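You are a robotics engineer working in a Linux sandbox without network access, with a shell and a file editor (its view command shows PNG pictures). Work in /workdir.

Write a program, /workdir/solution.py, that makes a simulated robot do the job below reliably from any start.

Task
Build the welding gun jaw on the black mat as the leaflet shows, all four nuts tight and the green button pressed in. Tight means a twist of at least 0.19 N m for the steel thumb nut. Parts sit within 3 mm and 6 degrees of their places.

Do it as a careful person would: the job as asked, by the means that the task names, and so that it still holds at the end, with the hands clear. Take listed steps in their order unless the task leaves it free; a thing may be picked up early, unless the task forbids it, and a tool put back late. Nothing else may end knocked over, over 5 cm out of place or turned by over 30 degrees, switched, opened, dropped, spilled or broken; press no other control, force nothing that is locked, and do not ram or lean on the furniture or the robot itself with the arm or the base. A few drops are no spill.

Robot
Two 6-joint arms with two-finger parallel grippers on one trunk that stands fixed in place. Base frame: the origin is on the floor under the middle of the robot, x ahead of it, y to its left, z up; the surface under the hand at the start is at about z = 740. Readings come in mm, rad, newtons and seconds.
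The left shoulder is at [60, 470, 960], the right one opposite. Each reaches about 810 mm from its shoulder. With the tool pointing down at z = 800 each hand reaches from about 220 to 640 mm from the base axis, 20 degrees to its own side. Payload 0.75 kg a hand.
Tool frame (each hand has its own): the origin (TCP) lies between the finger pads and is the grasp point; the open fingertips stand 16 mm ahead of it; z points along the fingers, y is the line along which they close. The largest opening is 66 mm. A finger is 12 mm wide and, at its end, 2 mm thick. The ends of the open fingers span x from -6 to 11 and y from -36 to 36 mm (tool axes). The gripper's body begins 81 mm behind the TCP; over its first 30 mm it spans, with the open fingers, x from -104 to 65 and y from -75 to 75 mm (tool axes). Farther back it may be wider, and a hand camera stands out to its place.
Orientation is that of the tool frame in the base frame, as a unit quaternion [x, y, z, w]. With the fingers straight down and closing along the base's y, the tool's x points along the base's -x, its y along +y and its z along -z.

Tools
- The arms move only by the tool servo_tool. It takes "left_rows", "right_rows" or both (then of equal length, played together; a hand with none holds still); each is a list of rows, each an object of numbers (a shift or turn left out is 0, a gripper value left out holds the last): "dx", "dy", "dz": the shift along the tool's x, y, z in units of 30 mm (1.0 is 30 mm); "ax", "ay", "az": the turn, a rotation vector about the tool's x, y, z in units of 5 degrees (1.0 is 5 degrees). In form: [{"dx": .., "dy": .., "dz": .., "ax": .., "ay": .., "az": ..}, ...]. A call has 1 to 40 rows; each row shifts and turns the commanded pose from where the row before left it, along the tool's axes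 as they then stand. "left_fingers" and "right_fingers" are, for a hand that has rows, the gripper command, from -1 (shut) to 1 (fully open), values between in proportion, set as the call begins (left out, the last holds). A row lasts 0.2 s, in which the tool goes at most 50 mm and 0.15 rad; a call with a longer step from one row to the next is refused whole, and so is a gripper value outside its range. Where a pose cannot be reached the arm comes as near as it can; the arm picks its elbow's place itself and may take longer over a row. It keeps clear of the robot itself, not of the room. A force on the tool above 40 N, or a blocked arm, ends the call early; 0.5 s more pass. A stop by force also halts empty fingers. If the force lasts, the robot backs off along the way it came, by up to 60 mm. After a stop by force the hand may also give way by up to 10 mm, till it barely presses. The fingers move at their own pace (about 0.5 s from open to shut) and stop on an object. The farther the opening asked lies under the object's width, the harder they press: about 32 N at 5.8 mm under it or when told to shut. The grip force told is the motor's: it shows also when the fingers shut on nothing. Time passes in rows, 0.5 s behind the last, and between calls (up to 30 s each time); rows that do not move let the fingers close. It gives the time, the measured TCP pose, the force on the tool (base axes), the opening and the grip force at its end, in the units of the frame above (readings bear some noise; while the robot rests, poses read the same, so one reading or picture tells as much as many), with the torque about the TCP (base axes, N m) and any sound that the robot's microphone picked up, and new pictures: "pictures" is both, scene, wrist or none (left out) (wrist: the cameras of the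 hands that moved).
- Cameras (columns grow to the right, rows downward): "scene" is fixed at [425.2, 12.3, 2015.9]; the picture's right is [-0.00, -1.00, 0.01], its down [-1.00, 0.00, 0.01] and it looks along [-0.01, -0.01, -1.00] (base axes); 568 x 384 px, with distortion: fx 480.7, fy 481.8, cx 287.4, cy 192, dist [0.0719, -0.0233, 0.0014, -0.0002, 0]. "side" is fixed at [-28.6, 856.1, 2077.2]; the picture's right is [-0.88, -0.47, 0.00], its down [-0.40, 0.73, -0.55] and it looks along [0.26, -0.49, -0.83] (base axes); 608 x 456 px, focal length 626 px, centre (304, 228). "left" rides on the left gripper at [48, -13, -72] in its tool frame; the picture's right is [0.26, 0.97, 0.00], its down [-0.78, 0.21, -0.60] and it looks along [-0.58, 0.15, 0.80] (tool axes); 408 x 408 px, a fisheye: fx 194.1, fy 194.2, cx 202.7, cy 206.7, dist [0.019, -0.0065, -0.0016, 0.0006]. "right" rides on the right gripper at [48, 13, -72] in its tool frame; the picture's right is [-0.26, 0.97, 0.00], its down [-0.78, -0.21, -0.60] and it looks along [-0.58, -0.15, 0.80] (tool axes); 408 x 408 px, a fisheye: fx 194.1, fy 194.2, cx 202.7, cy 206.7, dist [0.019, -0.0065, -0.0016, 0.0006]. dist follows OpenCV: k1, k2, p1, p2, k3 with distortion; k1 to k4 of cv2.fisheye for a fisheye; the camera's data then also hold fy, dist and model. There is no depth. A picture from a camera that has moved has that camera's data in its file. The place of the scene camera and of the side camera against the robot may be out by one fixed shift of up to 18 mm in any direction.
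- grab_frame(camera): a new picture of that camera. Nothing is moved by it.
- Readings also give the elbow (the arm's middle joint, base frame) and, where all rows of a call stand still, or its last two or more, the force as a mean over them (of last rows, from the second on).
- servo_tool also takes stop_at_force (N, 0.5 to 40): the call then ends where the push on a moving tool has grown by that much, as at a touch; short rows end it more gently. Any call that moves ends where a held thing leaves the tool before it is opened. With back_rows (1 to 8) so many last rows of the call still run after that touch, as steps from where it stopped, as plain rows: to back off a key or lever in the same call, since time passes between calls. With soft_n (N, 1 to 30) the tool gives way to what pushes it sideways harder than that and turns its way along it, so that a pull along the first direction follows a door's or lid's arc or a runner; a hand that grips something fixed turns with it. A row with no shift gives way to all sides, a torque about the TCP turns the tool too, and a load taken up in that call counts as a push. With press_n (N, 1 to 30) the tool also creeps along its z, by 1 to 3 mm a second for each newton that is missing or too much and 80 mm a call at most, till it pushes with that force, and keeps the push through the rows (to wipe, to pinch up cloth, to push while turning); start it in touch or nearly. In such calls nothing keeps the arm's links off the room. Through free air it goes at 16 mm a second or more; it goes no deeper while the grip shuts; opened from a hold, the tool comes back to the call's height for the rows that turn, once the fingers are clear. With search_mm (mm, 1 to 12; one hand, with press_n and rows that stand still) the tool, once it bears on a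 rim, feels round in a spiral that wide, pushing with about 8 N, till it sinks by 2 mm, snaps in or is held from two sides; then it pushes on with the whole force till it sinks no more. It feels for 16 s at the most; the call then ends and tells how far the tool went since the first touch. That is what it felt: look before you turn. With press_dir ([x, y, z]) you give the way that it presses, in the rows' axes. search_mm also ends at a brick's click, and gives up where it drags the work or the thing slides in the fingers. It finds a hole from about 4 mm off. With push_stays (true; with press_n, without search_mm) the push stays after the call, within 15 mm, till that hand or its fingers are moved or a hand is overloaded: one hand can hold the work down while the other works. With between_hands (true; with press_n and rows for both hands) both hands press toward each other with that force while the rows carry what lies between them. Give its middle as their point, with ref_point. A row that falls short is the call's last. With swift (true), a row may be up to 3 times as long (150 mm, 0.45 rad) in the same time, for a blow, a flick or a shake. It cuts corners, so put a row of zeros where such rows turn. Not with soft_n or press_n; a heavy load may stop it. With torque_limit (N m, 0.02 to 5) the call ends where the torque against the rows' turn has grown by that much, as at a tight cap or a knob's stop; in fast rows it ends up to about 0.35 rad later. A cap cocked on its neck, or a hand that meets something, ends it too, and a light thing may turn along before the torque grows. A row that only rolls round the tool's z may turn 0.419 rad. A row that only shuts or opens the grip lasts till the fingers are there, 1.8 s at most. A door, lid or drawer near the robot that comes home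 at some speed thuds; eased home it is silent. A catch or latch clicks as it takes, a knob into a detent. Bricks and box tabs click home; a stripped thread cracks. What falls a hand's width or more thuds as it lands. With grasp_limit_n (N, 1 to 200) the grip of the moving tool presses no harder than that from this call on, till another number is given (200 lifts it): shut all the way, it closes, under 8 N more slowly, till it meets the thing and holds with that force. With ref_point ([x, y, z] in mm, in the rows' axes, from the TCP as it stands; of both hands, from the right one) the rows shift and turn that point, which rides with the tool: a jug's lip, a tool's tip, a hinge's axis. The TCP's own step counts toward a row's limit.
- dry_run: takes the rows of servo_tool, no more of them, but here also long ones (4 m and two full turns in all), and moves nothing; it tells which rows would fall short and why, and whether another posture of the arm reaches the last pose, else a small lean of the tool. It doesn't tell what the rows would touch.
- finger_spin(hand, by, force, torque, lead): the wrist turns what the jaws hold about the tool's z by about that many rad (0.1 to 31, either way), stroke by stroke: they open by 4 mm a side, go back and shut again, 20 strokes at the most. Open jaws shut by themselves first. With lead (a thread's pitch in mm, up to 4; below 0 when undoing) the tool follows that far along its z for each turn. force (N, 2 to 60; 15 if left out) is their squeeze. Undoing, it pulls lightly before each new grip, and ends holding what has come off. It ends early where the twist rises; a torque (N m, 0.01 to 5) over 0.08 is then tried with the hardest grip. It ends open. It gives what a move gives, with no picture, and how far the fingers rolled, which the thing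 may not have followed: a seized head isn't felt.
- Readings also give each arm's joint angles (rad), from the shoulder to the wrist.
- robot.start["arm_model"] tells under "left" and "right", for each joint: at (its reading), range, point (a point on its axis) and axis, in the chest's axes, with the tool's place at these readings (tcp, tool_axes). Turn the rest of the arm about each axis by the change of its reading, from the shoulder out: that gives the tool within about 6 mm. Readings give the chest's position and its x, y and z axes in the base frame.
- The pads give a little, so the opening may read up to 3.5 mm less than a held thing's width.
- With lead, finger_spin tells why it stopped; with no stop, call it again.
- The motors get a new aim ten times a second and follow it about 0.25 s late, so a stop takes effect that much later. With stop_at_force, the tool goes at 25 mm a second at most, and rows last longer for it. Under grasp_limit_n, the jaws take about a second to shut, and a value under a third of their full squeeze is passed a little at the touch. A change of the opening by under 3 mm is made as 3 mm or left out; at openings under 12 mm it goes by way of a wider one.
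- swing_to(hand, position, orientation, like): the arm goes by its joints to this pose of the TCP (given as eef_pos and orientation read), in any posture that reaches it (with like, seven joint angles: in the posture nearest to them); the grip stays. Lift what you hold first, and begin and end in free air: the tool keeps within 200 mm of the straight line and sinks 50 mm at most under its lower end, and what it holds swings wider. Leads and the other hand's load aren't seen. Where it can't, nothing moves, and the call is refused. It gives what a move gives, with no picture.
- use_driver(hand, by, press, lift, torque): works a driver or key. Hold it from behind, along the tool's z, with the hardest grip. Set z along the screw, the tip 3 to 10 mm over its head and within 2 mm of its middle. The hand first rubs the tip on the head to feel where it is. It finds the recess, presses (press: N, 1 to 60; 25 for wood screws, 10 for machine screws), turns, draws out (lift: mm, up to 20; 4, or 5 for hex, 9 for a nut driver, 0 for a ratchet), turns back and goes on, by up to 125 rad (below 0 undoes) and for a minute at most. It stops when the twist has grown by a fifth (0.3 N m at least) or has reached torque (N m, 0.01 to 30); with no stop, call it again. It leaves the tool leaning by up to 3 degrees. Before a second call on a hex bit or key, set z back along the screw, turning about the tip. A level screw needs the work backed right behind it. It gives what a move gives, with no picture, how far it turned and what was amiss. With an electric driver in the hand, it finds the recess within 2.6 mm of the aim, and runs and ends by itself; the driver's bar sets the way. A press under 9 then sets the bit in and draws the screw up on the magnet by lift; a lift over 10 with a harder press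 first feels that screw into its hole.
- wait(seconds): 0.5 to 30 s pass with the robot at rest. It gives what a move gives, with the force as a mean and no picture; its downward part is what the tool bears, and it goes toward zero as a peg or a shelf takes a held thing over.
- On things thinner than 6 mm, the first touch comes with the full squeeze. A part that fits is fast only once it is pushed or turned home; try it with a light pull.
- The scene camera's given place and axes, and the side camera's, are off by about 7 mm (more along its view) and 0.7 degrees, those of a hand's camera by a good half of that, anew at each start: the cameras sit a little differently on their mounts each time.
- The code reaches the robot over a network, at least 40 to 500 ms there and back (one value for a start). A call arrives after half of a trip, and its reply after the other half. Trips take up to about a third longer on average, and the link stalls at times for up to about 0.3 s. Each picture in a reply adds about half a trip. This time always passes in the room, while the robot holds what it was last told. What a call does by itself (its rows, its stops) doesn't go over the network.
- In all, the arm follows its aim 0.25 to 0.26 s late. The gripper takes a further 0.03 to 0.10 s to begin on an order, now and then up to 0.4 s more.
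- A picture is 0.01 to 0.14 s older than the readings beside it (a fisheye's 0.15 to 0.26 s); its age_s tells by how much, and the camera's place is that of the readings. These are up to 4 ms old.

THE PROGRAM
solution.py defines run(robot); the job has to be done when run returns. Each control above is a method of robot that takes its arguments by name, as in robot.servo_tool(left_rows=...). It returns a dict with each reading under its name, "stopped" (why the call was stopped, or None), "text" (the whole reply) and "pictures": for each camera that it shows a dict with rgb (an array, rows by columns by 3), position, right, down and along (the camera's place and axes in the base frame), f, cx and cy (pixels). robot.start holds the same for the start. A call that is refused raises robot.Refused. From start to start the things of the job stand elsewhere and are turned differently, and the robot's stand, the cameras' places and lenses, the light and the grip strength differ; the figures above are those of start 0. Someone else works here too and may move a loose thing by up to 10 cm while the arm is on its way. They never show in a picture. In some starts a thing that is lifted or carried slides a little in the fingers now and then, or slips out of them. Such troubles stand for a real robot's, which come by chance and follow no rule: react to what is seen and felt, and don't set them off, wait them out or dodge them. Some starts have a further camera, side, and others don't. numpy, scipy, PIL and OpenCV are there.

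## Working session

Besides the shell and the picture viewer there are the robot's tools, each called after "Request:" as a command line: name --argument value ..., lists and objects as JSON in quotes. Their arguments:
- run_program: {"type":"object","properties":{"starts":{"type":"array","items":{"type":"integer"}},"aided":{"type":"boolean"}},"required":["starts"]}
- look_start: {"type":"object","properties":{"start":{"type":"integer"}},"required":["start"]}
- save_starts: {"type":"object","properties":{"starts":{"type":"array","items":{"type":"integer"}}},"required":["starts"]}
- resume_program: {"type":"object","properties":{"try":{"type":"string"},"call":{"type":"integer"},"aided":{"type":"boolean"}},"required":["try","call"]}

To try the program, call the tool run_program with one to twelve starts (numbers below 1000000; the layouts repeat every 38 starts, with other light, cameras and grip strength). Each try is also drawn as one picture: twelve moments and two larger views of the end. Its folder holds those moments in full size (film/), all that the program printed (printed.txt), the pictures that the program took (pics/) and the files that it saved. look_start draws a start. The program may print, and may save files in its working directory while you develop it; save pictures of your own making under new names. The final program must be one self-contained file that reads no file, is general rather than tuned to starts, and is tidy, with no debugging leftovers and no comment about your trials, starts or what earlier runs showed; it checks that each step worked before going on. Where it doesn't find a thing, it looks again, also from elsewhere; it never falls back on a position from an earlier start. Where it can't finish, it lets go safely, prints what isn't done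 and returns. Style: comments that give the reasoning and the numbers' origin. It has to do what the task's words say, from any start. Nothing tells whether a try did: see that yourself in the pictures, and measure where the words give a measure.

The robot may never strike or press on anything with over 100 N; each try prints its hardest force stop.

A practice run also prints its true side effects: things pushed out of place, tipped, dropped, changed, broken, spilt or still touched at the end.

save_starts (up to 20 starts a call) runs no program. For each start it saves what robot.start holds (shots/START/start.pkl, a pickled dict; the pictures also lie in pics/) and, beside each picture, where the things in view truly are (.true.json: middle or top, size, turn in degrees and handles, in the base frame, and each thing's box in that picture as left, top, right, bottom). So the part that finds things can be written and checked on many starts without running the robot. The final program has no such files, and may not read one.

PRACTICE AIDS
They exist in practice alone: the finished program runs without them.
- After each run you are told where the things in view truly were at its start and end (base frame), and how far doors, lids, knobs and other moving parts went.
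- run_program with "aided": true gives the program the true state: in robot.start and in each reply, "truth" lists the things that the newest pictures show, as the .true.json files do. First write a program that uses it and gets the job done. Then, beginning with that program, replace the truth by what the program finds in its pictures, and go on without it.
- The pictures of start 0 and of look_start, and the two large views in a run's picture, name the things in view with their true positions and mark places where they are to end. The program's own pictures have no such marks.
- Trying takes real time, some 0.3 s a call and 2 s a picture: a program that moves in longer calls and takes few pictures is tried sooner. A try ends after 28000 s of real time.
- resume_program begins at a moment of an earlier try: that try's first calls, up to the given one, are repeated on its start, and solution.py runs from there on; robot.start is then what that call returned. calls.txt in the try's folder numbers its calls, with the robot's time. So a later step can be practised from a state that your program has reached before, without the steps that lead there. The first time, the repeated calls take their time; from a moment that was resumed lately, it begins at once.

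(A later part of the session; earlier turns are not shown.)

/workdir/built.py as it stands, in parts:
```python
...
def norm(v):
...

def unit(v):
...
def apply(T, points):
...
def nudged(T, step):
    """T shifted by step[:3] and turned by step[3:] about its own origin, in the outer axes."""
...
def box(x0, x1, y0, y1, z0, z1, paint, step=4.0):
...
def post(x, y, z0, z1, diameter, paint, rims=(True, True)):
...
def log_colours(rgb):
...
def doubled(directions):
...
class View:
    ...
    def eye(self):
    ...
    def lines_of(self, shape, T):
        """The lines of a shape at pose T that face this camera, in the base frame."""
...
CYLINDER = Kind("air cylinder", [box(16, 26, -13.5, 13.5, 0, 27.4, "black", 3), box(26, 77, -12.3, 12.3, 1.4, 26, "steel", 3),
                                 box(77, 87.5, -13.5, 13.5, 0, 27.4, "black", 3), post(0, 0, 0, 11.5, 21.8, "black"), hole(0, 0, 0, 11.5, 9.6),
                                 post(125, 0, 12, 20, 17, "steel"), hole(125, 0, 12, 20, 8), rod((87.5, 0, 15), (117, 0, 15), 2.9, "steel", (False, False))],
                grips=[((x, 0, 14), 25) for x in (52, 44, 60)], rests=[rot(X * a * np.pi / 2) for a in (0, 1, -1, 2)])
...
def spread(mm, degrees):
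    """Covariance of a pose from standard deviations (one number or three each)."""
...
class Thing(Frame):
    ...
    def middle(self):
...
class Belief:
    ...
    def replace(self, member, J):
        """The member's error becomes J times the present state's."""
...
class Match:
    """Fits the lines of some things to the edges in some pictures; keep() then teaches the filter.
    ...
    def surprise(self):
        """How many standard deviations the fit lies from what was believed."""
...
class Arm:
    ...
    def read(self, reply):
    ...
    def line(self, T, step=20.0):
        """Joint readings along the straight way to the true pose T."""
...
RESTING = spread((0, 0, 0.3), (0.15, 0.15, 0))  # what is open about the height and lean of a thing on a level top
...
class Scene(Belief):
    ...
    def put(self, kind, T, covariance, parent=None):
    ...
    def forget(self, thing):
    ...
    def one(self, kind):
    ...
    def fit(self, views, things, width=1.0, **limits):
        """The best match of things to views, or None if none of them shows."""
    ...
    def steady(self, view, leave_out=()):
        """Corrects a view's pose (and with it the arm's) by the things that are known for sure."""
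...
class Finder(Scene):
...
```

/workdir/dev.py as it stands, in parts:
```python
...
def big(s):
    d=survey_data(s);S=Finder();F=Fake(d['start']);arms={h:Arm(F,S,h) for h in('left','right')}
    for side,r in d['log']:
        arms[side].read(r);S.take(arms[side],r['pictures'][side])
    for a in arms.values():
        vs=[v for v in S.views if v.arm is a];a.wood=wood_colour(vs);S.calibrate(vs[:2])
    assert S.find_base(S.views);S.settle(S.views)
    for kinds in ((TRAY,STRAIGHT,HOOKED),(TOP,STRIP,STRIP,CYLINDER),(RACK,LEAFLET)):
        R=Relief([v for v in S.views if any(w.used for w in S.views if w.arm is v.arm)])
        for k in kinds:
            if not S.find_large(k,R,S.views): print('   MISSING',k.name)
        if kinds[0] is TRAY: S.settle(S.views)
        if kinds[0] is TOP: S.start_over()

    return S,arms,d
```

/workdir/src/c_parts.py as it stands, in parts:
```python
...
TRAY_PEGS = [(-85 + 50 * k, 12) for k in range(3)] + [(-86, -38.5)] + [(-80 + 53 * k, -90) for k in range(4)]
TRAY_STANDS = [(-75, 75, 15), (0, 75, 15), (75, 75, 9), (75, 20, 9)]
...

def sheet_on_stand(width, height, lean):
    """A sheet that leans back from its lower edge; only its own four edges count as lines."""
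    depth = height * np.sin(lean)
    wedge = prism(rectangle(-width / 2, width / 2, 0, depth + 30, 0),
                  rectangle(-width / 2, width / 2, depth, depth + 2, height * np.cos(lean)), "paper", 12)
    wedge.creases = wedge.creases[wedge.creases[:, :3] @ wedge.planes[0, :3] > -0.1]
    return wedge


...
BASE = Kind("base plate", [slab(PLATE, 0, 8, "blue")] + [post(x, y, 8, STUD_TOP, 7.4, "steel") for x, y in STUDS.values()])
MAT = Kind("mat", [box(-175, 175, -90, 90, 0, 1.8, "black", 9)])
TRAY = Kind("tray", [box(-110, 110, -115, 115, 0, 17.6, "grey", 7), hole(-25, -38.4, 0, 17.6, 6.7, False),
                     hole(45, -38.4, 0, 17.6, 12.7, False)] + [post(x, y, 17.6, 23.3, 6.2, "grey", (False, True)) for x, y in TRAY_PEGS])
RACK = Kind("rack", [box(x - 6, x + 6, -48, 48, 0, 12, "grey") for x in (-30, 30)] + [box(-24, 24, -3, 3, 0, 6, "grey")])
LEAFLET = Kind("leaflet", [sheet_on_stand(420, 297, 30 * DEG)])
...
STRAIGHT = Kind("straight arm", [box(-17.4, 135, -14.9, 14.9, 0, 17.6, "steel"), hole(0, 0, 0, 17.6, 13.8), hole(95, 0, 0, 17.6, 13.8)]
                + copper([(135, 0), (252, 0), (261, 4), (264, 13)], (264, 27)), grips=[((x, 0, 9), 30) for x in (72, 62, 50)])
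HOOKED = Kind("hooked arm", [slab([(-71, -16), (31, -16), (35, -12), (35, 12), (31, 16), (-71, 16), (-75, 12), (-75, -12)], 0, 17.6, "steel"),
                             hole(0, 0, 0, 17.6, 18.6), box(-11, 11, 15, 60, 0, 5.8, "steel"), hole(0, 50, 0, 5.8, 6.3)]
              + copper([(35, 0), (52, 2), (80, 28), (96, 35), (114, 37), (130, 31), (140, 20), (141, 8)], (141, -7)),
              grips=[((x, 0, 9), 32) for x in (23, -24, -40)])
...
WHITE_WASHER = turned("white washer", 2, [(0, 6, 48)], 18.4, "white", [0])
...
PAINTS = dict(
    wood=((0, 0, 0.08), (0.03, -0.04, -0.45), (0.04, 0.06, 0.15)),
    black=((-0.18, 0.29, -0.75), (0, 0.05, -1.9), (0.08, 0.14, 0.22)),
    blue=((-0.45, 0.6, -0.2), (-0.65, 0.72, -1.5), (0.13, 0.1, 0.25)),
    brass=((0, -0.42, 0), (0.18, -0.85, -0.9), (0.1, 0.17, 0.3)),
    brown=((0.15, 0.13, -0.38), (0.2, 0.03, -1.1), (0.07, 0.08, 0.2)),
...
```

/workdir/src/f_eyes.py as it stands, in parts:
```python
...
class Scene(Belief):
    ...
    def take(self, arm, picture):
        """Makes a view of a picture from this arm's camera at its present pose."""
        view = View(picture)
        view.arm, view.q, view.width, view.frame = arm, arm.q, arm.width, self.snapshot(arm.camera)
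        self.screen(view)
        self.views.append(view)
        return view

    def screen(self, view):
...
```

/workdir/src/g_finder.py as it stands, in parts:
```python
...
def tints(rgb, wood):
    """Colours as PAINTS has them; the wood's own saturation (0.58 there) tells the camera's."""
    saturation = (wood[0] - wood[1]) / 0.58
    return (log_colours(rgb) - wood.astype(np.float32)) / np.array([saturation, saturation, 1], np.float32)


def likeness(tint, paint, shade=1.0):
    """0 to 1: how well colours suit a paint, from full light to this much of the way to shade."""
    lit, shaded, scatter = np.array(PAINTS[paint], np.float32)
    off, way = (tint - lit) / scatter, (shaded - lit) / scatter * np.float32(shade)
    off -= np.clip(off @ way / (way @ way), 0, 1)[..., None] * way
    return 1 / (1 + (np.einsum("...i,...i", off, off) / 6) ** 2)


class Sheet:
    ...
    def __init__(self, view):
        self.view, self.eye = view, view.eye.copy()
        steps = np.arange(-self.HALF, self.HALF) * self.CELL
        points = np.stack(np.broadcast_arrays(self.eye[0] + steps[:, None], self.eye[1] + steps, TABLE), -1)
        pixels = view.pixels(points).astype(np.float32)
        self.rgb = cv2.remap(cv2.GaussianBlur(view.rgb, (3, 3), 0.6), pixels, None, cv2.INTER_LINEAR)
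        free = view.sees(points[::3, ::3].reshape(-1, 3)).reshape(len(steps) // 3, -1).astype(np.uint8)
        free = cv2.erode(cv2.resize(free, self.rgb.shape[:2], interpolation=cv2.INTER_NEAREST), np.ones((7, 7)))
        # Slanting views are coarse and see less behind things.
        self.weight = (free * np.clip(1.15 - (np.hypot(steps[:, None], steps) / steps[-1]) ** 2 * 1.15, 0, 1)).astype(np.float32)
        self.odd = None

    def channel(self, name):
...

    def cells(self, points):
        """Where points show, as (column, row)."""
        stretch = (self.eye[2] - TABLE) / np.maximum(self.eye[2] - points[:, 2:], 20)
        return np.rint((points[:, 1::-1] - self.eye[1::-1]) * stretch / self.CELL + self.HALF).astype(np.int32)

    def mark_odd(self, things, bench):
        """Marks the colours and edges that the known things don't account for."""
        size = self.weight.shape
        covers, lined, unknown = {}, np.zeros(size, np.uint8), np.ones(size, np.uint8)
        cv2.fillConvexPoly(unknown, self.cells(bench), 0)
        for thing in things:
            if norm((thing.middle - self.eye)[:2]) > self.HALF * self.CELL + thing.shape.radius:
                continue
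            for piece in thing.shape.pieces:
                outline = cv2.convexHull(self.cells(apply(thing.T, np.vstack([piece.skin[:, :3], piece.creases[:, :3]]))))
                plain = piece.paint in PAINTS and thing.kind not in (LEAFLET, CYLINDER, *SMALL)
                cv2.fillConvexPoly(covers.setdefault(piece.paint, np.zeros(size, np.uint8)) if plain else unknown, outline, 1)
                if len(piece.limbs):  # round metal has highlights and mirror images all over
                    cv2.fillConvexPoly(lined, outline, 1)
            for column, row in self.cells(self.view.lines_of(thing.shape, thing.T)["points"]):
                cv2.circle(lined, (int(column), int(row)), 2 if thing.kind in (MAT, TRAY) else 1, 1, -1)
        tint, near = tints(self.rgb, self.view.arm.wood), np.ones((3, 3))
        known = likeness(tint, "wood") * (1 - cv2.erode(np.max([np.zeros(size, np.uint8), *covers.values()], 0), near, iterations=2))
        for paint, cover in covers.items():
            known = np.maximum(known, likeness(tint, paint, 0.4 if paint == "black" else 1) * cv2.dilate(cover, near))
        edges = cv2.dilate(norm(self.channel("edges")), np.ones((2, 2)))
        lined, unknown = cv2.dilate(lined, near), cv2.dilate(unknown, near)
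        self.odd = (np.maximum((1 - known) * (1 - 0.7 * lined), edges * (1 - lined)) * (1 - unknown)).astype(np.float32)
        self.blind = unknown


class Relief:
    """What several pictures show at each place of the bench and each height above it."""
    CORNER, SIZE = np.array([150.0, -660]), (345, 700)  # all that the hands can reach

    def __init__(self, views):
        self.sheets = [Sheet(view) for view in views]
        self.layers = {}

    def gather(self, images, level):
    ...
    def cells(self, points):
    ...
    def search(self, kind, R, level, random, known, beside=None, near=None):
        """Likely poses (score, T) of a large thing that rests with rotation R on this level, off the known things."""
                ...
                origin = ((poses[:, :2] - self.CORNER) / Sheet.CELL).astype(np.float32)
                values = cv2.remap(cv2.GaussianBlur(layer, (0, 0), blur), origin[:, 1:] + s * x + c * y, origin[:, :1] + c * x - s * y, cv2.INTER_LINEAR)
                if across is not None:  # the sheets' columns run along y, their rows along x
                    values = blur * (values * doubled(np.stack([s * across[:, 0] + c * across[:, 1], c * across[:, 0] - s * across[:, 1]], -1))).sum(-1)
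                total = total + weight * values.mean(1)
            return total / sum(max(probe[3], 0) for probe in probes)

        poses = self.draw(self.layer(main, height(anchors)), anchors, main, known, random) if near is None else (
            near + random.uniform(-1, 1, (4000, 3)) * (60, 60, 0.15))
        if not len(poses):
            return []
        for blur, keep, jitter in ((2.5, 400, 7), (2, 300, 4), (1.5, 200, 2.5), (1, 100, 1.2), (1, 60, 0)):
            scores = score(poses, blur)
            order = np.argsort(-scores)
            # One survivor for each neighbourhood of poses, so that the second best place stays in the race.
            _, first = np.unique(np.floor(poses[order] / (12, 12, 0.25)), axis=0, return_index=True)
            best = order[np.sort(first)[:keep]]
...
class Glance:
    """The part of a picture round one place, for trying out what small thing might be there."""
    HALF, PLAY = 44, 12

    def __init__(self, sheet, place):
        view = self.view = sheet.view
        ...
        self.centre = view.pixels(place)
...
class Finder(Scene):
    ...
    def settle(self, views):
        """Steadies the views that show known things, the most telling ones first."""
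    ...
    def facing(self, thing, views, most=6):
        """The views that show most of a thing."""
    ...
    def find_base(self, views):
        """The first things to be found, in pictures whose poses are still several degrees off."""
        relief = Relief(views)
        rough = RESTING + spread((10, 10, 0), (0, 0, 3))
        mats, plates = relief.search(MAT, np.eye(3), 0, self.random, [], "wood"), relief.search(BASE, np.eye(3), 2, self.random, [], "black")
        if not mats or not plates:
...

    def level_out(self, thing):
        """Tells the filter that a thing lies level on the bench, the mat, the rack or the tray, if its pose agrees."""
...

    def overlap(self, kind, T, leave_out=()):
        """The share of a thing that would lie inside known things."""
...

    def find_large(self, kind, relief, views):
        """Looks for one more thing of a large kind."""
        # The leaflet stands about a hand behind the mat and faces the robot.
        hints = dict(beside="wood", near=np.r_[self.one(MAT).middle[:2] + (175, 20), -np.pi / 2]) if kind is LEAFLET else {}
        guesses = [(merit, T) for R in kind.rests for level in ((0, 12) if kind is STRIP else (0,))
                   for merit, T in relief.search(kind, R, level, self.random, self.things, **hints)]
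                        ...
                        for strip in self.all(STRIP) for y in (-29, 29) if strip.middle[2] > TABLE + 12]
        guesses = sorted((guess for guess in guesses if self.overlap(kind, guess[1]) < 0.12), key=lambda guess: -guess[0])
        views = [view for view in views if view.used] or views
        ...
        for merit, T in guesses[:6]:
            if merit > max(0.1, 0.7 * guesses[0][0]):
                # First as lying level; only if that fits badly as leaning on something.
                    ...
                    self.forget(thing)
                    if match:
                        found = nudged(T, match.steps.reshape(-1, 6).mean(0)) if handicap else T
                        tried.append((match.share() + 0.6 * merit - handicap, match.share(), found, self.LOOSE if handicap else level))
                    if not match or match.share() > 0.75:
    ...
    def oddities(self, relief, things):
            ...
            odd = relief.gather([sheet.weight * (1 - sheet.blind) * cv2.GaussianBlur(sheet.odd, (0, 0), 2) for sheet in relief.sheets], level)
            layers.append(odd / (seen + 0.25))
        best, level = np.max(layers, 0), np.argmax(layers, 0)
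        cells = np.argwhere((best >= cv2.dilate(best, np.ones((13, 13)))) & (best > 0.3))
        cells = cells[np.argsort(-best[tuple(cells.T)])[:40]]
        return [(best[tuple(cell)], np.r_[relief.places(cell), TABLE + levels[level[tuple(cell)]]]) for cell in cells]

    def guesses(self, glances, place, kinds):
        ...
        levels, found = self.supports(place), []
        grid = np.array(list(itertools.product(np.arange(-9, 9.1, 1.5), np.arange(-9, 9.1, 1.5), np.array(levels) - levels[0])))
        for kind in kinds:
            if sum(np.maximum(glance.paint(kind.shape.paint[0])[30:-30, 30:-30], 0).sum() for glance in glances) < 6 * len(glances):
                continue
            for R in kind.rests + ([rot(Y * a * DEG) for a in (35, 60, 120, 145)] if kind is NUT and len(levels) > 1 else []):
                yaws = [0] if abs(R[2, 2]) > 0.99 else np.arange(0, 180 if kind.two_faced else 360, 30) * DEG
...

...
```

View /workdir/v/a.png

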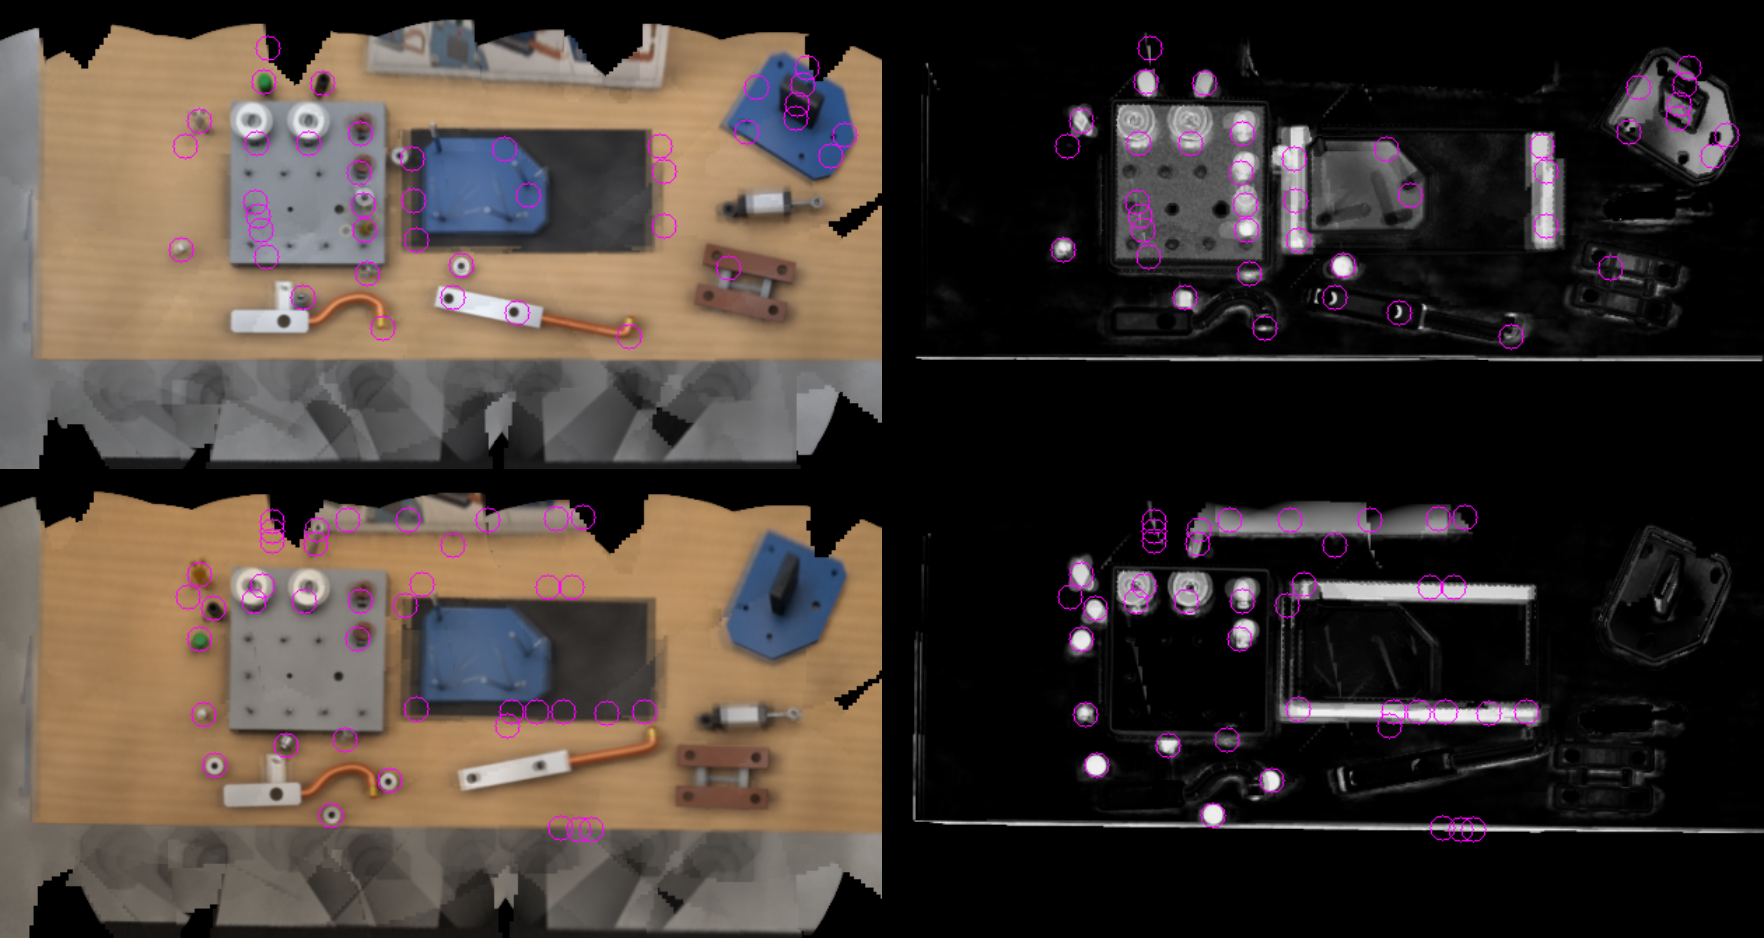

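```bash
cd /workdir; python3 - <<'E'
p='/workdir/src/g_finder.py';s=open(p).read()
a=s.index('    """Colours as PAINTS has them');b=s.index('def likeness')
s=s[:a]+'''    """Colours as PAINTS has them; taking off the wood's removes the camera's cast and exposure."""
    return log_colours(rgb) - wood.astype(np.float32)


'''+s[b:]
a=s.index('        relief = Relief(views)\n        rough');b=s.index('    def level_out')
s=s[:a]+'''        rough, tried = RESTING + spread((10, 10, 0.5), (0, 0, 3)), []
        for _, T in Relief(views).search(BASE, np.eye(3), 2, self.random, [], "black")[:4]:
            plate = self.put(BASE, T, rough)
            shares = [(self.fit([view], [plate]).share(), view) for view in self.facing(plate, views, 4)]
            self.forget(plate)
            if shares:
                tried.append((np.mean([share for share, _ in shares]), T, max(shares, key=lambda pair: pair[0])[1]))
        share, T, view = max(tried, key=lambda entry: entry[0], default=(0, None, None))
        if share > 0.55:
            plate = self.put(BASE, T, rough)
            plate.prior = RESTING + spread((3.5, 3.5, 0.5), (0, 0, 2))
            self.steady(view)
            self.settle(self.facing(plate, [other for other in views if other.arm is view.arm], 4))
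        return share > 0.55

'''+s[b:]
s=s.replace('''        hints = dict(beside="wood", near=np.r_[self.one(MAT).middle[:2] + (175, 20), -np.pi / 2]) if kind is LEAFLET else {}
''','''        hints = dict(beside="wood", near=self.behind_mat()) if kind is LEAFLET else dict(beside="wood") if kind is MAT else {}
''').replace("        # The leaflet stands about a hand behind the mat and faces the robot.\n","")
s=s.replace('''    def find_large(self''','''    def behind_mat(self):
        """(x, y, yaw) of a leaflet that stands a hand's width behind the mat and faces the robot."""
        return np.r_[self.one(MAT).middle[:2] + (175, 20), -np.pi / 2]

    def find_large(self''')
s=s.replace("guesses = sorted((guess for guess in guesses if self.overlap(kind, guess[1]) < 0.12)","guesses = sorted((guess for guess in guesses if kind is MAT or self.overlap(kind, guess[1]) < 0.12)")
s=s.replace('''        grid = np.array(list(itertools.product(np.arange(-9, 9.1, 1.5), np.arange(-9, 9.1, 1.5), np.array(levels) - levels[0])))
        for kind in kinds:
''','''        for kind in kinds:
            steps = np.arange(-6, 7) * 1.5 if kind is not WHITE_WASHER else np.arange(-13, 14) * 1.8
            grid = np.array(list(itertools.product(steps, steps, np.array(levels) - levels[0])))
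''')
s=s.replace("HALF, PLAY = 44, 12","HALF = 52").replace("[30:-30, 30:-30]","[36:-36, 36:-36]")
open(p,'w').write(s)
p='/workdir/src/c_parts.py';s=open(p).read()
s=s.replace('''[post(x, y, 17.6, 23.3, 6.2, "grey", (False, True)) for x, y in TRAY_PEGS])''','''[post(x, y, 17.6, 23.3, 6.2, "grey", (False, True)) for x, y in TRAY_PEGS]
            + [unlined(box(x - half, x + half, y - half, y + half, 17.6, 25.8, "grey")) for x, y, half in TRAY_STANDS])''')
s=s.replace('''def sheet_on_stand''','''def unlined(piece):
    """A piece that is mostly hidden under something else, so that its edges are no guide."""
    piece.corners, piece.creases = piece.creases[:, :3], piece.creases[:0]
    return piece


def sheet_on_stand''')
open(p,'w').write(s)
p='/workdir/dev.py';s=open(p).read()
s=s.replace("((TRAY,STRAIGHT,HOOKED),","((MAT,TRAY,STRAIGHT,HOOKED),").replace("kinds[0] is TRAY","kinds[0] is MAT").replace("assert S.find_base(S.views);S.settle(S.views)","assert S.find_base(S.views)")
s=s.replace("if not S.find_large(k,R,S.views): print('   MISSING',k.name)","if not S.find_large(k,R,S.views): print('   MISSING',k.name)\n            if k is MAT: S.settle([v for v in S.views if v.arm.side=='left'])")
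open(p,'w').write(s)
E
(python3 t20.py 0 1 2 3 4 5 > /tmp/a.txt 2>&1 &  python3 t20.py 6 7 8 9 10 11 > /tmp/b.txt 2>&1; wait); cat /tmp/a.txt /tmp/b.txt | cut -c1-260
```

```text
   MISSING leaflet
0 15+9s leaf 0.83 [  2. 318.] rack 0.76 LACK [] odd [0.65, 0.64, 0.62, 0.58] 25 
     N m85 z8 t179 | bush m70 0.86 e3 t91 | N m38 z8 t0 | N m28 z7 t0 | N m12 z9 t0 | WRONG sleeve m8 0.58 e207 t94
1 16+13s leaf 0.78 [200.  39.] rack 0.65 LACK [] odd [0.66, 0.57, 0.57, 0.55] 22 
     hooke 0.77 e5 t0 | N m87 z7 t1 | N m65 z7 t1 | N m31 z26 t1 | N m16 z13 t2 | spacer m12 0.74 e5 t0
2 15+9s leaf 0.86 [154.  14.] rack 0.74 LACK [] odd [0.69, 0.61, 0.6, 0.6] 22 
     N m80 z8 t1 | N m75 z9 t0 | N m41 z3 t2 | sleeve m36 0.93 e3 t89 | N m36 z9 t1 | button m31 0.88 e4 t65
3 15+14s leaf 0.83 [198.  29.] rack 0.66 LACK ['link pin'] odd [0.71, 0.71, 0.71, 0.71] 24 
     WRONG washer m149 0.81 e10 t0 | N m96 z27 t0 | WRONG spacer m65 0.97 e10 t0 | N m59 z7 t179 | WRONG button m58 0.98 e10 t2 | WRONG bush m41 0.95 e9 t0 | N m8 z12 t86 | N m6 z29 t111
4 15+12s leaf 0.98 [162.  20.] rack 0.53 LACK [] odd [0.86, 0.85, 0.82, 0.67] 24 
     N m85 z8 t180 | N m48 z26 t0 | N m34 z12 t178 | N m33 z8 t0
5 15+10s leaf 0.64 [196.  62.] rack 0.72 LACK ['black spacer'] odd [0.91, 0.87, 0.76, 0.7] 22 
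     brown 0.92 e2 t4 | air c 0.86 e2 t90 | N m87 z8 t1 | N m66 z8 t1 | bush m66 0.91 e2 t87 | N m64 z8 t0 | WRONG sleeve m20 0.62 e141 t87 | N m18 z10 t1
6 15+12s leaf 0.92 [173.  -1.] rack 0.71 LACK [] odd [0.62, 0.62, 0.62, 0.61] 24 
     N m90 z8 t179 | N m88 z8 t0 | N m80 z8 t2 | N m78 z7 t1
   MISSING leaflet
7 16+10s leaf 0.83 [  2. 318.] rack 0.75 LACK [] odd [0.64, 0.63, 0.59, 0.58] 26 
     brown 0.77 e3 t0 | N m100 z7 t180 | N m74 z9 t0 | N m62 z26 t1 | N m30 z7 t0 | WRONG washer m28 0.49 e417 t1 | pin m9 0.66 e2 t67
   MISSING rack
8 16+10s leaf 0.85 [136.  46.] rack None LACK [] odd [0.92, 0.9, 0.88, 0.86] 22 
     hooke 0.82 e13 t0 | N m84 z8 t1 | N m70 z8 t0 | N m52 z7 t0 | N m51 z7 t1 | WRONG sleeve m48 0.71 e58 t99
   MISSING leaflet
9 15+10s leaf 0.89 [  3. 317.] rack 0.7 LACK [] odd [0.64, 0.62, 0.62, 0.61] 22 
     brown 0.77 e4 t0 | brown 0.77 e3 t0 | N m94 z8 t1 | WRONG washer m91 0.79 e9 t0 | WRONG washer m82 0.85 e10 t0 | N m81 z8 t1 | N m73 z8 t0 | WRONG button m49 0.99 e11 t1 | WRONG washer m40 0.97 e9 t3 | WRONG spacer m39 0.93 e10 t0 | WRONG bush m38 0.93 e1
10 15+12s leaf 0.84 [203. -14.] rack 0.76 LACK [] odd [0.45, 0.43, 0.42, 0.41] 21 
     N m78 z8 t0 | N m62 z7 t1 | N m59 z26 t2 | N m59 z26 t0
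   MISSING leaflet
11 16+12s leaf 0.84 [ -2. 317.] rack 0.71 LACK [] odd [0.68, 0.66, 0.66, 0.65] 25 
     N m78 z7 t0 | N m72 z6 t1 | N m66 z8 t2 | N m46 z8 t1 | WRONG washer m17 0.42 e436 t1
```

```bash
cd /workdir
python3 t21.py 3 8 5 | cut -c1-170
```

```text
[0.79, 0.86, 0.67, 0.68, 0.8, 0.91, 0.83, 0.77, 0.84, 0, 0.88, 0.78, 0.81, 0.7, 0.88, 0.91, 0.86, 0.84, 0.92, 0.96, 0.97, 0.85, 0.86, 0.88]
   MISSING rack
[0, 0.77, 0.76, 0.76, 0.85, 0.88, 0.91, 0.85, 0.89, 0, 0.86, 0.76, 0.78, 0.79, 0.89, 0.84, 0.81, 0.83, 0.88, 0.91, 0.92, 0.93, 0.84, 0.84]
[0.82, 0.56, 0.66, 0.82, 0.85, 0.93, 0.94, 0.85, 0.79, 0, 0.84, 0.59, 0.71, 0.83, 0.96, 0.92, 0.89, 0.88, 0.93, 0.87, 0.92, 0.9, 0.88, 0.91]
```

View /workdir/v/a.png

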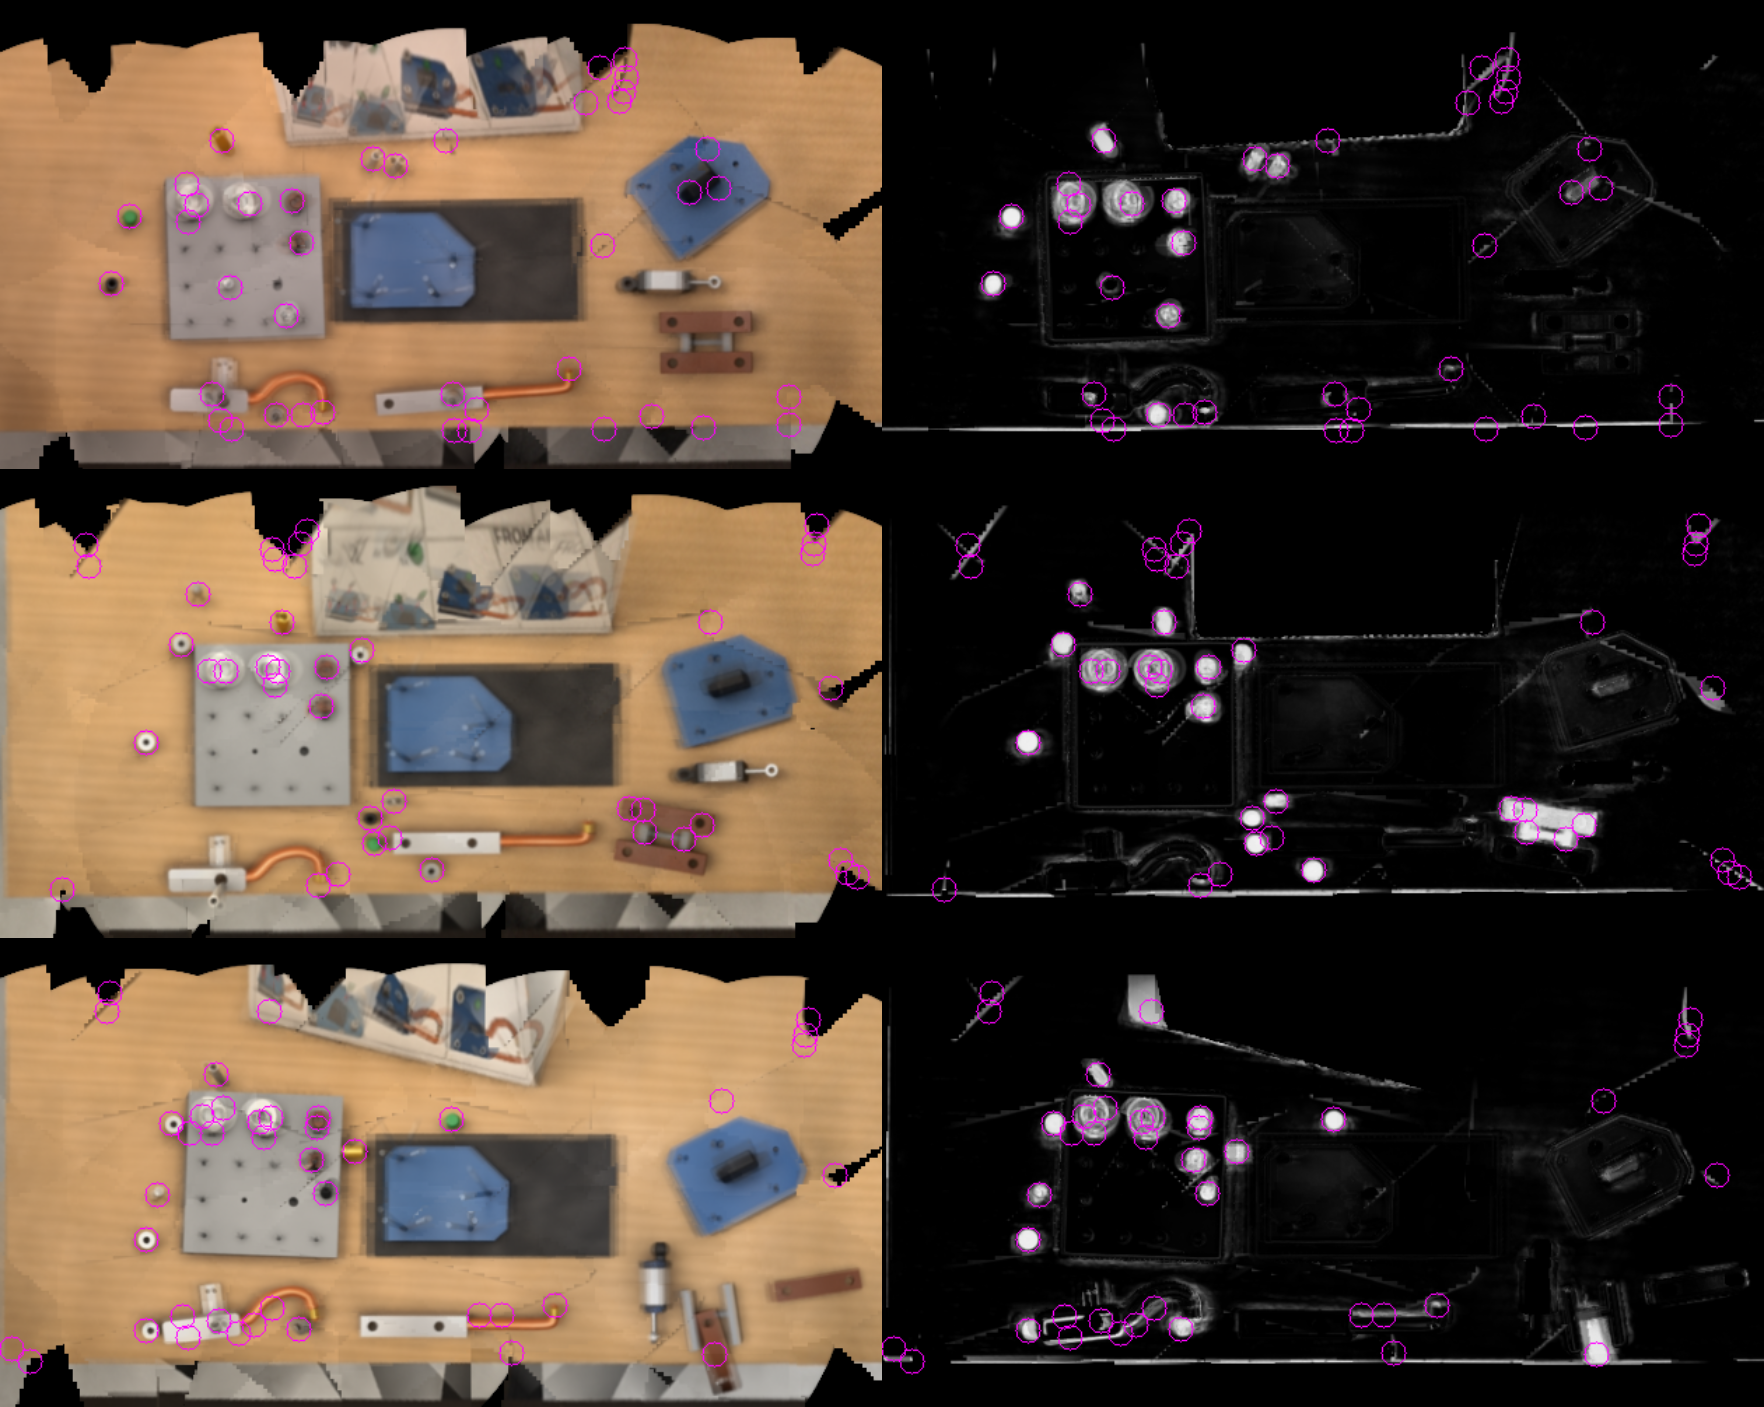

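```bash
cd /workdir; python3 - <<'E'
p='/workdir/src/g_finder.py';s=open(p).read()
s=s.replace("np.ones((7, 7)))\n        # Slanting","np.ones((13, 13)))\n        # Slanting")
a=s.index('        size = self.weight.shape\n');b=s.index('class Relief')
s=s[:a]+'''        size, near = self.weight.shape, np.ones((3, 3))
        faces, labels, lines = [None, ("wood", 1.0)], np.zeros(size, np.uint8), np.zeros((*size, 3), np.float32)
        cv2.fillConvexPoly(labels, self.cells(bench), 1)
        rim = cv2.polylines(np.zeros(size, np.uint8), [self.cells(bench)], True, 1, 7)
        things = [t for t in things if norm((t.middle - self.eye)[:2]) < self.HALF * self.CELL + t.shape.radius]
        pieces = [(apply(t.T, np.vstack([p.skin[:, :3], p.creases[:, :3]])), p, t.kind) for t in things for p in t.shape.pieces]
        blind = np.zeros(size, np.uint8)
        for points, piece, kind in sorted(pieces, key=lambda entry: entry[0][:, 2].max() + (entry[1].paint == "hole")):
            outline = cv2.convexHull(self.cells(points))
            if piece.paint == "hole":
                cv2.fillConvexPoly(labels, cv2.convexHull(self.cells(points[points[:, 2] > points[:, 2].max() - 1.5])), 0)
            elif len(piece.limbs) or kind in (LEAFLET, CYLINDER):  # round metal has highlights and mirror images all over
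                cv2.fillConvexPoly(labels if kind is TRAY else blind, outline, int(kind is not TRAY))
            else:
                top = cv2.convexHull(self.cells(points[points[:, 2] > points[:, 2].max() - 1.5]))
                for polygon, face in ((outline, (piece.paint, 1.3)), (top, (piece.paint, 0.45))):
                    faces += [face] * (face not in faces)
                    cv2.fillConvexPoly(labels, polygon, faces.index(face))
        for thing in things:
            known = self.view.lines_of(thing.shape, thing.T)
            ends = [self.cells(known["points"] + 4 * way * known["tangents"]) for way in (-1, 1)]
            across = unit(np.diff([self.cells(known["points"] + way * known["tangents"], 100) for way in (-1, 1)], axis=0)[0][:, ::-1] * (1, -1))
            for a, b, direction in zip(*ends, doubled(across)):
                cv2.line(lines, tuple(map(int, a)), tuple(map(int, b)), (*map(float, direction), 1), 3)
        tint, field = tints(self.rgb, self.view.arm.wood), self.channel("edges")
        explained = cv2.dilate((labels == 0).astype(np.float32), near)
        for label, face in enumerate(faces[1:], 1):
            explained = np.maximum(explained, likeness(tint, *face) * cv2.dilate((labels == label).astype(np.uint8), near))
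        # An edge is accounted for by a known line that runs nearby in the same direction.
        edges = np.maximum(norm(field) - 1.3 * np.maximum((field * lines[..., :2]).sum(-1), 0), 0)
        self.blind = cv2.dilate(blind, near)
        odd = np.maximum((1 - explained) * (1 - 0.5 * lines[..., 2]), cv2.dilate(edges, np.ones((2, 2))))
        self.odd = (odd * (1 - 0.7 * rim) * (1 - self.blind)).astype(np.float32)


'''+s[b:]
s=s.replace('''    def cells(self, points):
        """Where points show, as (column, row)."""''','''    def cells(self, points, parts=1):
        """Where points show, as (column, row), in these parts of a cell."""''').replace("return np.rint((points[:, 1::-1] - self.eye[1::-1]) * stretch / self.CELL + self.HALF).astype","return np.rint(parts * ((points[:, 1::-1] - self.eye[1::-1]) * stretch / self.CELL + self.HALF)).astype")
s=s.replace("(60, 60, 0.15)","(70, 70, 0.35)")
s=s.replace('''                    if match:
                        found = nudged(T, match.steps.reshape(-1, 6).mean(0)) if handicap else T
                        tried''','''                    found = nudged(T, match.steps.reshape(-1, 6).mean(0)) if match and handicap else T
                    if match and (kind is MAT or self.overlap(kind, found) < 0.12):
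                        tried''')
s=s.replace("        cells = np.argwhere((best >= cv2","        inner = cv2.fillConvexPoly(np.zeros(relief.SIZE, np.uint8), relief.cells(bench), 1)\n        best *= cv2.erode(inner, np.ones((5, 5)))\n        cells = np.argwhere((best >= cv2")
s=s.replace("(best > 0.3))","(best > 0.22))").replace("layers.append(odd / (seen + 0.25))","layers.append(odd / (seen + 0.35))")
s=s.replace("merit > max(0.1, 0.7","merit > max(0.05, 0.7")
open(p,'w').write(s)
E
(python3 t20.py 0 1 2 3 4 5 > /tmp/a.txt 2>&1 &  python3 t20.py 6 7 8 9 10 11 > /tmp/b.txt 2>&1; wait); cat /tmp/a.txt /tmp/b.txt | sed 's/WRONG [a-z]* m[0-9]* [0-9.]* e\(9\|1[0-4]\) t[0-3] | //g' | cut -c1-230
```

```text
   MISSING leaflet
0 16+12s leaf 0.84 [  2. 318.] rack 0.76 LACK [] odd [0.63, 0.63, 0.6, 0.59] 23 
     bush m62 0.83 e2 t90 | N m61 z8 t179 | N m32 z8 t0 | N m30 z7 t0 | N m21 z5 t179 | pin m13 0.82 e3 t1
1 18+13s leaf 0.75 [200.  39.] rack 0.64 LACK ['white washer'] odd [0.69, 0.69, 0.69, 0.67] 24 
     hooke 0.76 e6 t0 | N m81 z7 t1 | N m65 z7 t1 | N m48 z23 t1 | N m31 z25 t1 | spacer m7 0.72 e6 t0
2 16+13s leaf 0.85 [154.  14.] rack 0.74 LACK [] odd [0.55, 0.54, 0.54, 0.54] 22 
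     N m70 z8 t1 | N m67 z8 t0 | sleeve m49 0.93 e3 t89 | N m40 z3 t3 | N m38 z9 t0
   MISSING air cylinder
   MISSING rack
3 17+17s leaf 0.86 [184.  31.] rack None LACK [] odd [0.92, 0.72, 0.66, 0.65] 21 
     strai 0.84 e8 t0 | hooke 0.85 e9 t0 | handl 0.64 e13 t1 | brown 0.76 e14 t0 | brown 0.57 e14 t0 | N m97 z26 t1 | N m40 z3 t1 | N m36 z25 t1 | WRONG sleeve m34 0.78 e538 t91 | N m25 z10 t94 | washer m10 0.87 e9 t2
4 16+11s leaf 0.97 [162.  20.] rack 0.53 LACK ['white washer'] odd [0.83, 0.81, 0.79, 0.66] 26 
     handl 0.72 e6 t0 | brown 0.71 e4 t0 | brown 0.66 e4 t1 | air c 0.51 e4 t90 | N m64 z8 t180 | N m45 z26 t0 | N m36 z8 t1 | N m31 z8 t0
5 15+13s leaf 0.67 [207. 104.] rack 0.75 LACK ['white sleeve', 'black spacer'] odd [0.86, 0.82, 0.68, 0.66] 27 
     air c 0.86 e2 t90 | N m83 z8 t1 | bush m73 0.91 e2 t88 | N m68 z8 t0 | N m54 z8 t1 | WRONG washer m28 0.59 e185 t1 | N m16 z10 t93
6 17+12s leaf 0.91 [173.  -0.] rack 0.71 LACK ['white washer'] odd [0.71, 0.67, 0.59, 0.55] 27 
     N m95 z8 t1 | N m89 z8 t0 | N m83 z8 t179 | N m81 z8 t0
   MISSING leaflet
7 18+12s leaf 0.82 [  1. 318.] rack 0.75 LACK [] odd [0.75, 0.63, 0.6, 0.56] 26 
     N m83 z7 t179 | N m70 z9 t0 | N m53 z26 t1 | N m27 z7 t0 | WRONG washer m27 0.48 e417 t1 | WRONG pin m8 0.46 e156 t68
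   MISSING rack
8 19+15s leaf 0.84 [136.  46.] rack None LACK ['white washer'] odd [0.89, 0.85, 0.82, 0.67] 26 
     brown 0.65 e13 t0 | N m81 z8 t1 | N m65 z8 t1 | N m53 z8 t0 | N m51 z8 t1 | WRONG sleeve m32 0.71 e422 t91
   MISSING leaflet
9 16+12s leaf 0.88 [  2. 315.] rack 0.7 LACK [] odd [0.64, 0.61, 0.56, 0.55] 24 
     brown 0.74 e3 t0 | brown 0.76 e3 t0 | N m85 z8 t1 | N m75 z9 t0 | N m74 z9 t1 | N m35 z13 t89 | WRONG sleeve m14 0.94 e9 t1
10 16+12s leaf 0.85 [200. -13.] rack 0.74 LACK [] odd [0.61, 0.57, 0.55, 0.55] 22 
     N m80 z8 t0 | N m79 z26 t2 | N m62 z26 t0 | N m59 z7 t1
   MISSING leaflet
11 15+11s leaf 0.83 [  3. 318.] rack 0.67 LACK [] odd [0.62, 0.62, 0.61, 0.59] 25 
     handl 0.92 e8 t0 | N m84 z8 t2 | N m83 z7 t1 | N m59 z7 t0 | N m50 z8 t1 | WRONG washer m19 0.42 e437 t0
```

```bash
cd /workdir; cat > t22.py <<'E'
from dev import *
import built
k0=Match.keep;log=[]
def keep(m):
    vs={id(v):v for v,_,_ in m.sightings};ts={t.kind.name[:4] for _,t,_ in m.sightings}
    if 'fing' not in ts: log.append(f"{','.join(str(m.belief.views.index(v)) for v in vs.values())}{'' if len(vs)==1 and len(ts)>1 else ':'+'+'.join(ts)} n{sum(len(l['points']) for *_,l in m.sightings)} {m.share():.2f} s{m.surprise():.0f}")
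    k0(m)
Match.keep=keep
so=Finder.start_over
def so2(S): log.append('\nOVER');so(S)
Finder.start_over=so2
for s in sys.argv[1:]: log.clear();big(int(s));print(' | '.join(log))
E
python3 t22.py 3 4
```

```text
   MISSING brown strip
   MISSING air cylinder
   MISSING rack
14:base n233 0.95 s2 | 13:base n410 0.86 s1 | 4:base n376 0.87 s1 | 6:base n192 0.85 s1 | 4,6,13,16,14:mat n376 0.91 s2 | 3 n335 0.92 s1 | 2 n256 0.84 s1 | 5 n223 0.91 s1 | 12 n247 0.98 s1 | 2,3,12,1,13,0:tray n1228 0.86 s3 | 14,4,3,13,12,16:stra n936 0.84 s3 | 2,1,12,13,3,4:hook n1248 0.85 s2 | 11 n603 0.86 s1 | 17 n277 0.69 s7 | 23 n373 0.89 s5 | 18 n313 0.90 s4 | 7 n144 0.81 s1 | 22 n215 0.56 s4 | 8 n127 0.84 s1 | 10 n312 0.87 s1 | 14:tray n119 0.86 s1 | 6:tray n59 1.00 s0 | 5:tray n35 1.00 s0 | 16,15,17,22,18,23:hand n957 0.65 s4 | 22,15,16:brow n459 0.54 s3 | 
OVER | 13 n977 0.76 s4 | 3 n905 0.82 s2 | 2 n777 0.66 s3 | 4 n847 0.78 s2 | 12 n706 0.73 s2 | 14 n549 0.91 s1 | 1 n496 0.73 s3 | 17 n311 0.77 s1 | 16 n519 0.88 s4 | 11 n594 0.72 s2 | 23 n356 0.87 s2 | 15 n479 0.90 s3 | 22 n492 0.79 s5 | 20:hand n303 0.97 s3 | 18 n331 0.81 s3 | 19 n267 0.92 s3 | 6 n316 0.80 s2 | 5 n203 0.90 s1 | 21 n234 0.83 s2 | 7 n139 0.77 s2 | 8 n128 0.84 s1 | 0:tray n112 0.74 s1 | 10 n308 0.60 s1 | 5,6,18,19,7,17:leaf n152 0.84 s2
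   MISSING rack
5:base n417 0.91 s1 | 6:base n363 0.91 s2 | 4:base n222 0.82 s1 | 13:base n275 0.84 s1 | 5,6,4,13,16,15:mat n382 0.88 s1 | 3 n290 0.83 s1 | 6,3,4,5,13,1:tray n939 0.87 s3 | 4,16,13,3,15:stra n422 0.85 s3 | 3,13,1,4:hook n635 0.90 s2 | 17 n615 0.88 s9 | 18 n545 0.94 s4 | 14 n474 0.95 s1 | 2 n475 0.91 s2 | 12 n505 0.88 s2 | 7 n212 0.87 s1 | 23 n238 0.97 s4 | 11 n346 0.94 s1 | 22 n363 0.94 s7 | 8:tray n129 0.78 s1 | 19 n115 0.66 s5 | 21:stra n120 0.51 s1 | 19,15,16,18:hand n625 0.72 s2 | 21,15,16,19,22,17:brow n683 0.64 s6 | 19,21,15,17,16,23:brow n307 0.43 s3 | 19,15,16,17:air  n1033 0.51 s3 | 
OVER | 20 n648 0.88 s3 | 17 n856 0.74 s5 | 3 n787 0.84 s5 | 5 n571 0.90 s5 | 19 n618 0.72 s7 | 4 n727 0.78 s4 | 13 n704 0.85 s3 | 16 n623 0.75 s4 | 6 n611 0.90 s1 | 15 n530 0.91 s4 | 18 n591 0.88 s8 | 14 n473 0.93 s4 | 2 n474 0.91 s2 | 12 n490 0.88 s2 | 21 n297 0.72 s6 | 7 n212 0.87 s1 | 23 n319 0.85 s3 | 22 n387 0.94 s3 | 1 n291 0.87 s2 | 11 n345 0.94 s1 | 8:tray n130 0.78 s1 | 19,18,5,6,7,20:leaf n191 0.56 s4
```

```bash
cd /workdir; python3 - <<'E'
p='/workdir/src/f_eyes.py';s=open(p).read()
s=s.replace('''                self.screen(view)
            if good''','''                self.screen(view)
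                view.used -= set(fingers)
            if good''')
open(p,'w').write(s)
p='/workdir/src/g_finder.py';s=open(p).read()
s=s.replace("steps = np.arange(-6, 7) * 1.5 if kind is not WHITE_WASHER else np.arange(-13, 14) * 1.8","steps = np.arange(-6, 7) * 1.5 if kind is not WHITE_WASHER else np.arange(-14, 15) * 2.0")
open(p,'w').write(s)
E
(python3 t20.py 0 1 2 3 4 5 > /tmp/a.txt 2>&1 &  python3 t20.py 6 7 8 9 10 11 > /tmp/b.txt 2>&1; wait); cat /tmp/a.txt /tmp/b.txt | sed 's/WRONG [a-z]* m[0-9]* [0-9.]* e\(9\|1[0-4]\) t[0-3] | //g' | cut -c1-230; python3 t21.py 0 4 >/dev/null
```

```text
   MISSING tray
   MISSING hooked arm
   MISSING leaflet
Traceback (most recent call last):
  File "/workdir/t20.py", line 18, in <module>
    print(s,f'{t1-t:.0f}+{time.time()-t1:.0f}s leaf {l.share:.2f}',(l.T[:2,3]-S.one(MAT).middle[:2]).round(),'rack',r and round(float(r.share),2),'LACK',[k.name for k in S.lacking(SMALL)],'odd',[round(float(o[0]),2) for o in left[
                                                     ^^^^^^^
AttributeError: 'NoneType' object has no attribute 'share'
6 14+11s leaf 0.89 [173.   0.] rack 0.71 LACK ['white washer', 'white washer'] odd [0.72, 0.69, 0.67, 0.65] 27 
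     N m93 z8 t1 | N m89 z8 t1 | N m83 z8 t179 | N m81 z8 t1
   MISSING hooked arm
   MISSING leaflet
7 14+12s leaf 0.64 [-369. -400.] rack 0.74 LACK ['brown washer', 'brown washer'] odd [0.93, 0.92, 0.92, 0.92] 27 
     handl 0.94 e12 t0 | brown 0.82 e8 t0 | brown 0.77 e8 t0 | air c 0.83 e9 t0 | N m86 z7 t180 | N m69 z26 t1 | N m68 z8 t0 | WRONG washer m67 0.30 e261 t2 | WRONG washer m36 0.39 e49 t3 | N m29 z11 t97 | WRONG sleeve m18 0.69 e4
   MISSING rack
8 15+15s leaf 0.89 [136.  45.] rack None LACK ['white washer'] odd [0.89, 0.85, 0.82, 0.82] 26 
     brown 0.66 e14 t0 | N m81 z8 t1 | N m64 z8 t1 | N m52 z7 t0 | N m51 z8 t1 | WRONG sleeve m34 0.71 e421 t102
   MISSING leaflet
9 16+11s leaf 0.87 [  2. 315.] rack 0.71 LACK [] odd [0.63, 0.61, 0.6, 0.56] 24 
     hooke 0.89 e8 t0 | N m83 z8 t1 | N m75 z8 t0 | N m75 z9 t1 | N m35 z12 t89 | WRONG sleeve m15 0.94 e11 t1
10 14+13s leaf 0.84 [203. -13.] rack 0.76 LACK [] odd [0.6, 0.58, 0.57, 0.56] 22 
     N m80 z26 t2 | N m79 z8 t0 | N m64 z26 t0 | N m59 z8 t1
   MISSING tray
   MISSING hooked arm
11 13+12s leaf 0.58 [178. -43.] rack 0.71 LACK ['thumb nut', 'brown washer', 'brown washer'] odd [0.93, 0.93, 0.93, 0.92] 29 
     handl 0.91 e12 t0 | brown 0.88 e10 t0 | brown 0.82 e9 t0 | air c 0.83 e10 t0 | N m84 z7 t1 | N m57 z7 t1 | WRONG washer m50 0.48 e37 t1 | N m30 z12 t97 | WRONG washer m27 0.38 e29 t1 | WRONG sleeve m18 0.99 e9 t1
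```

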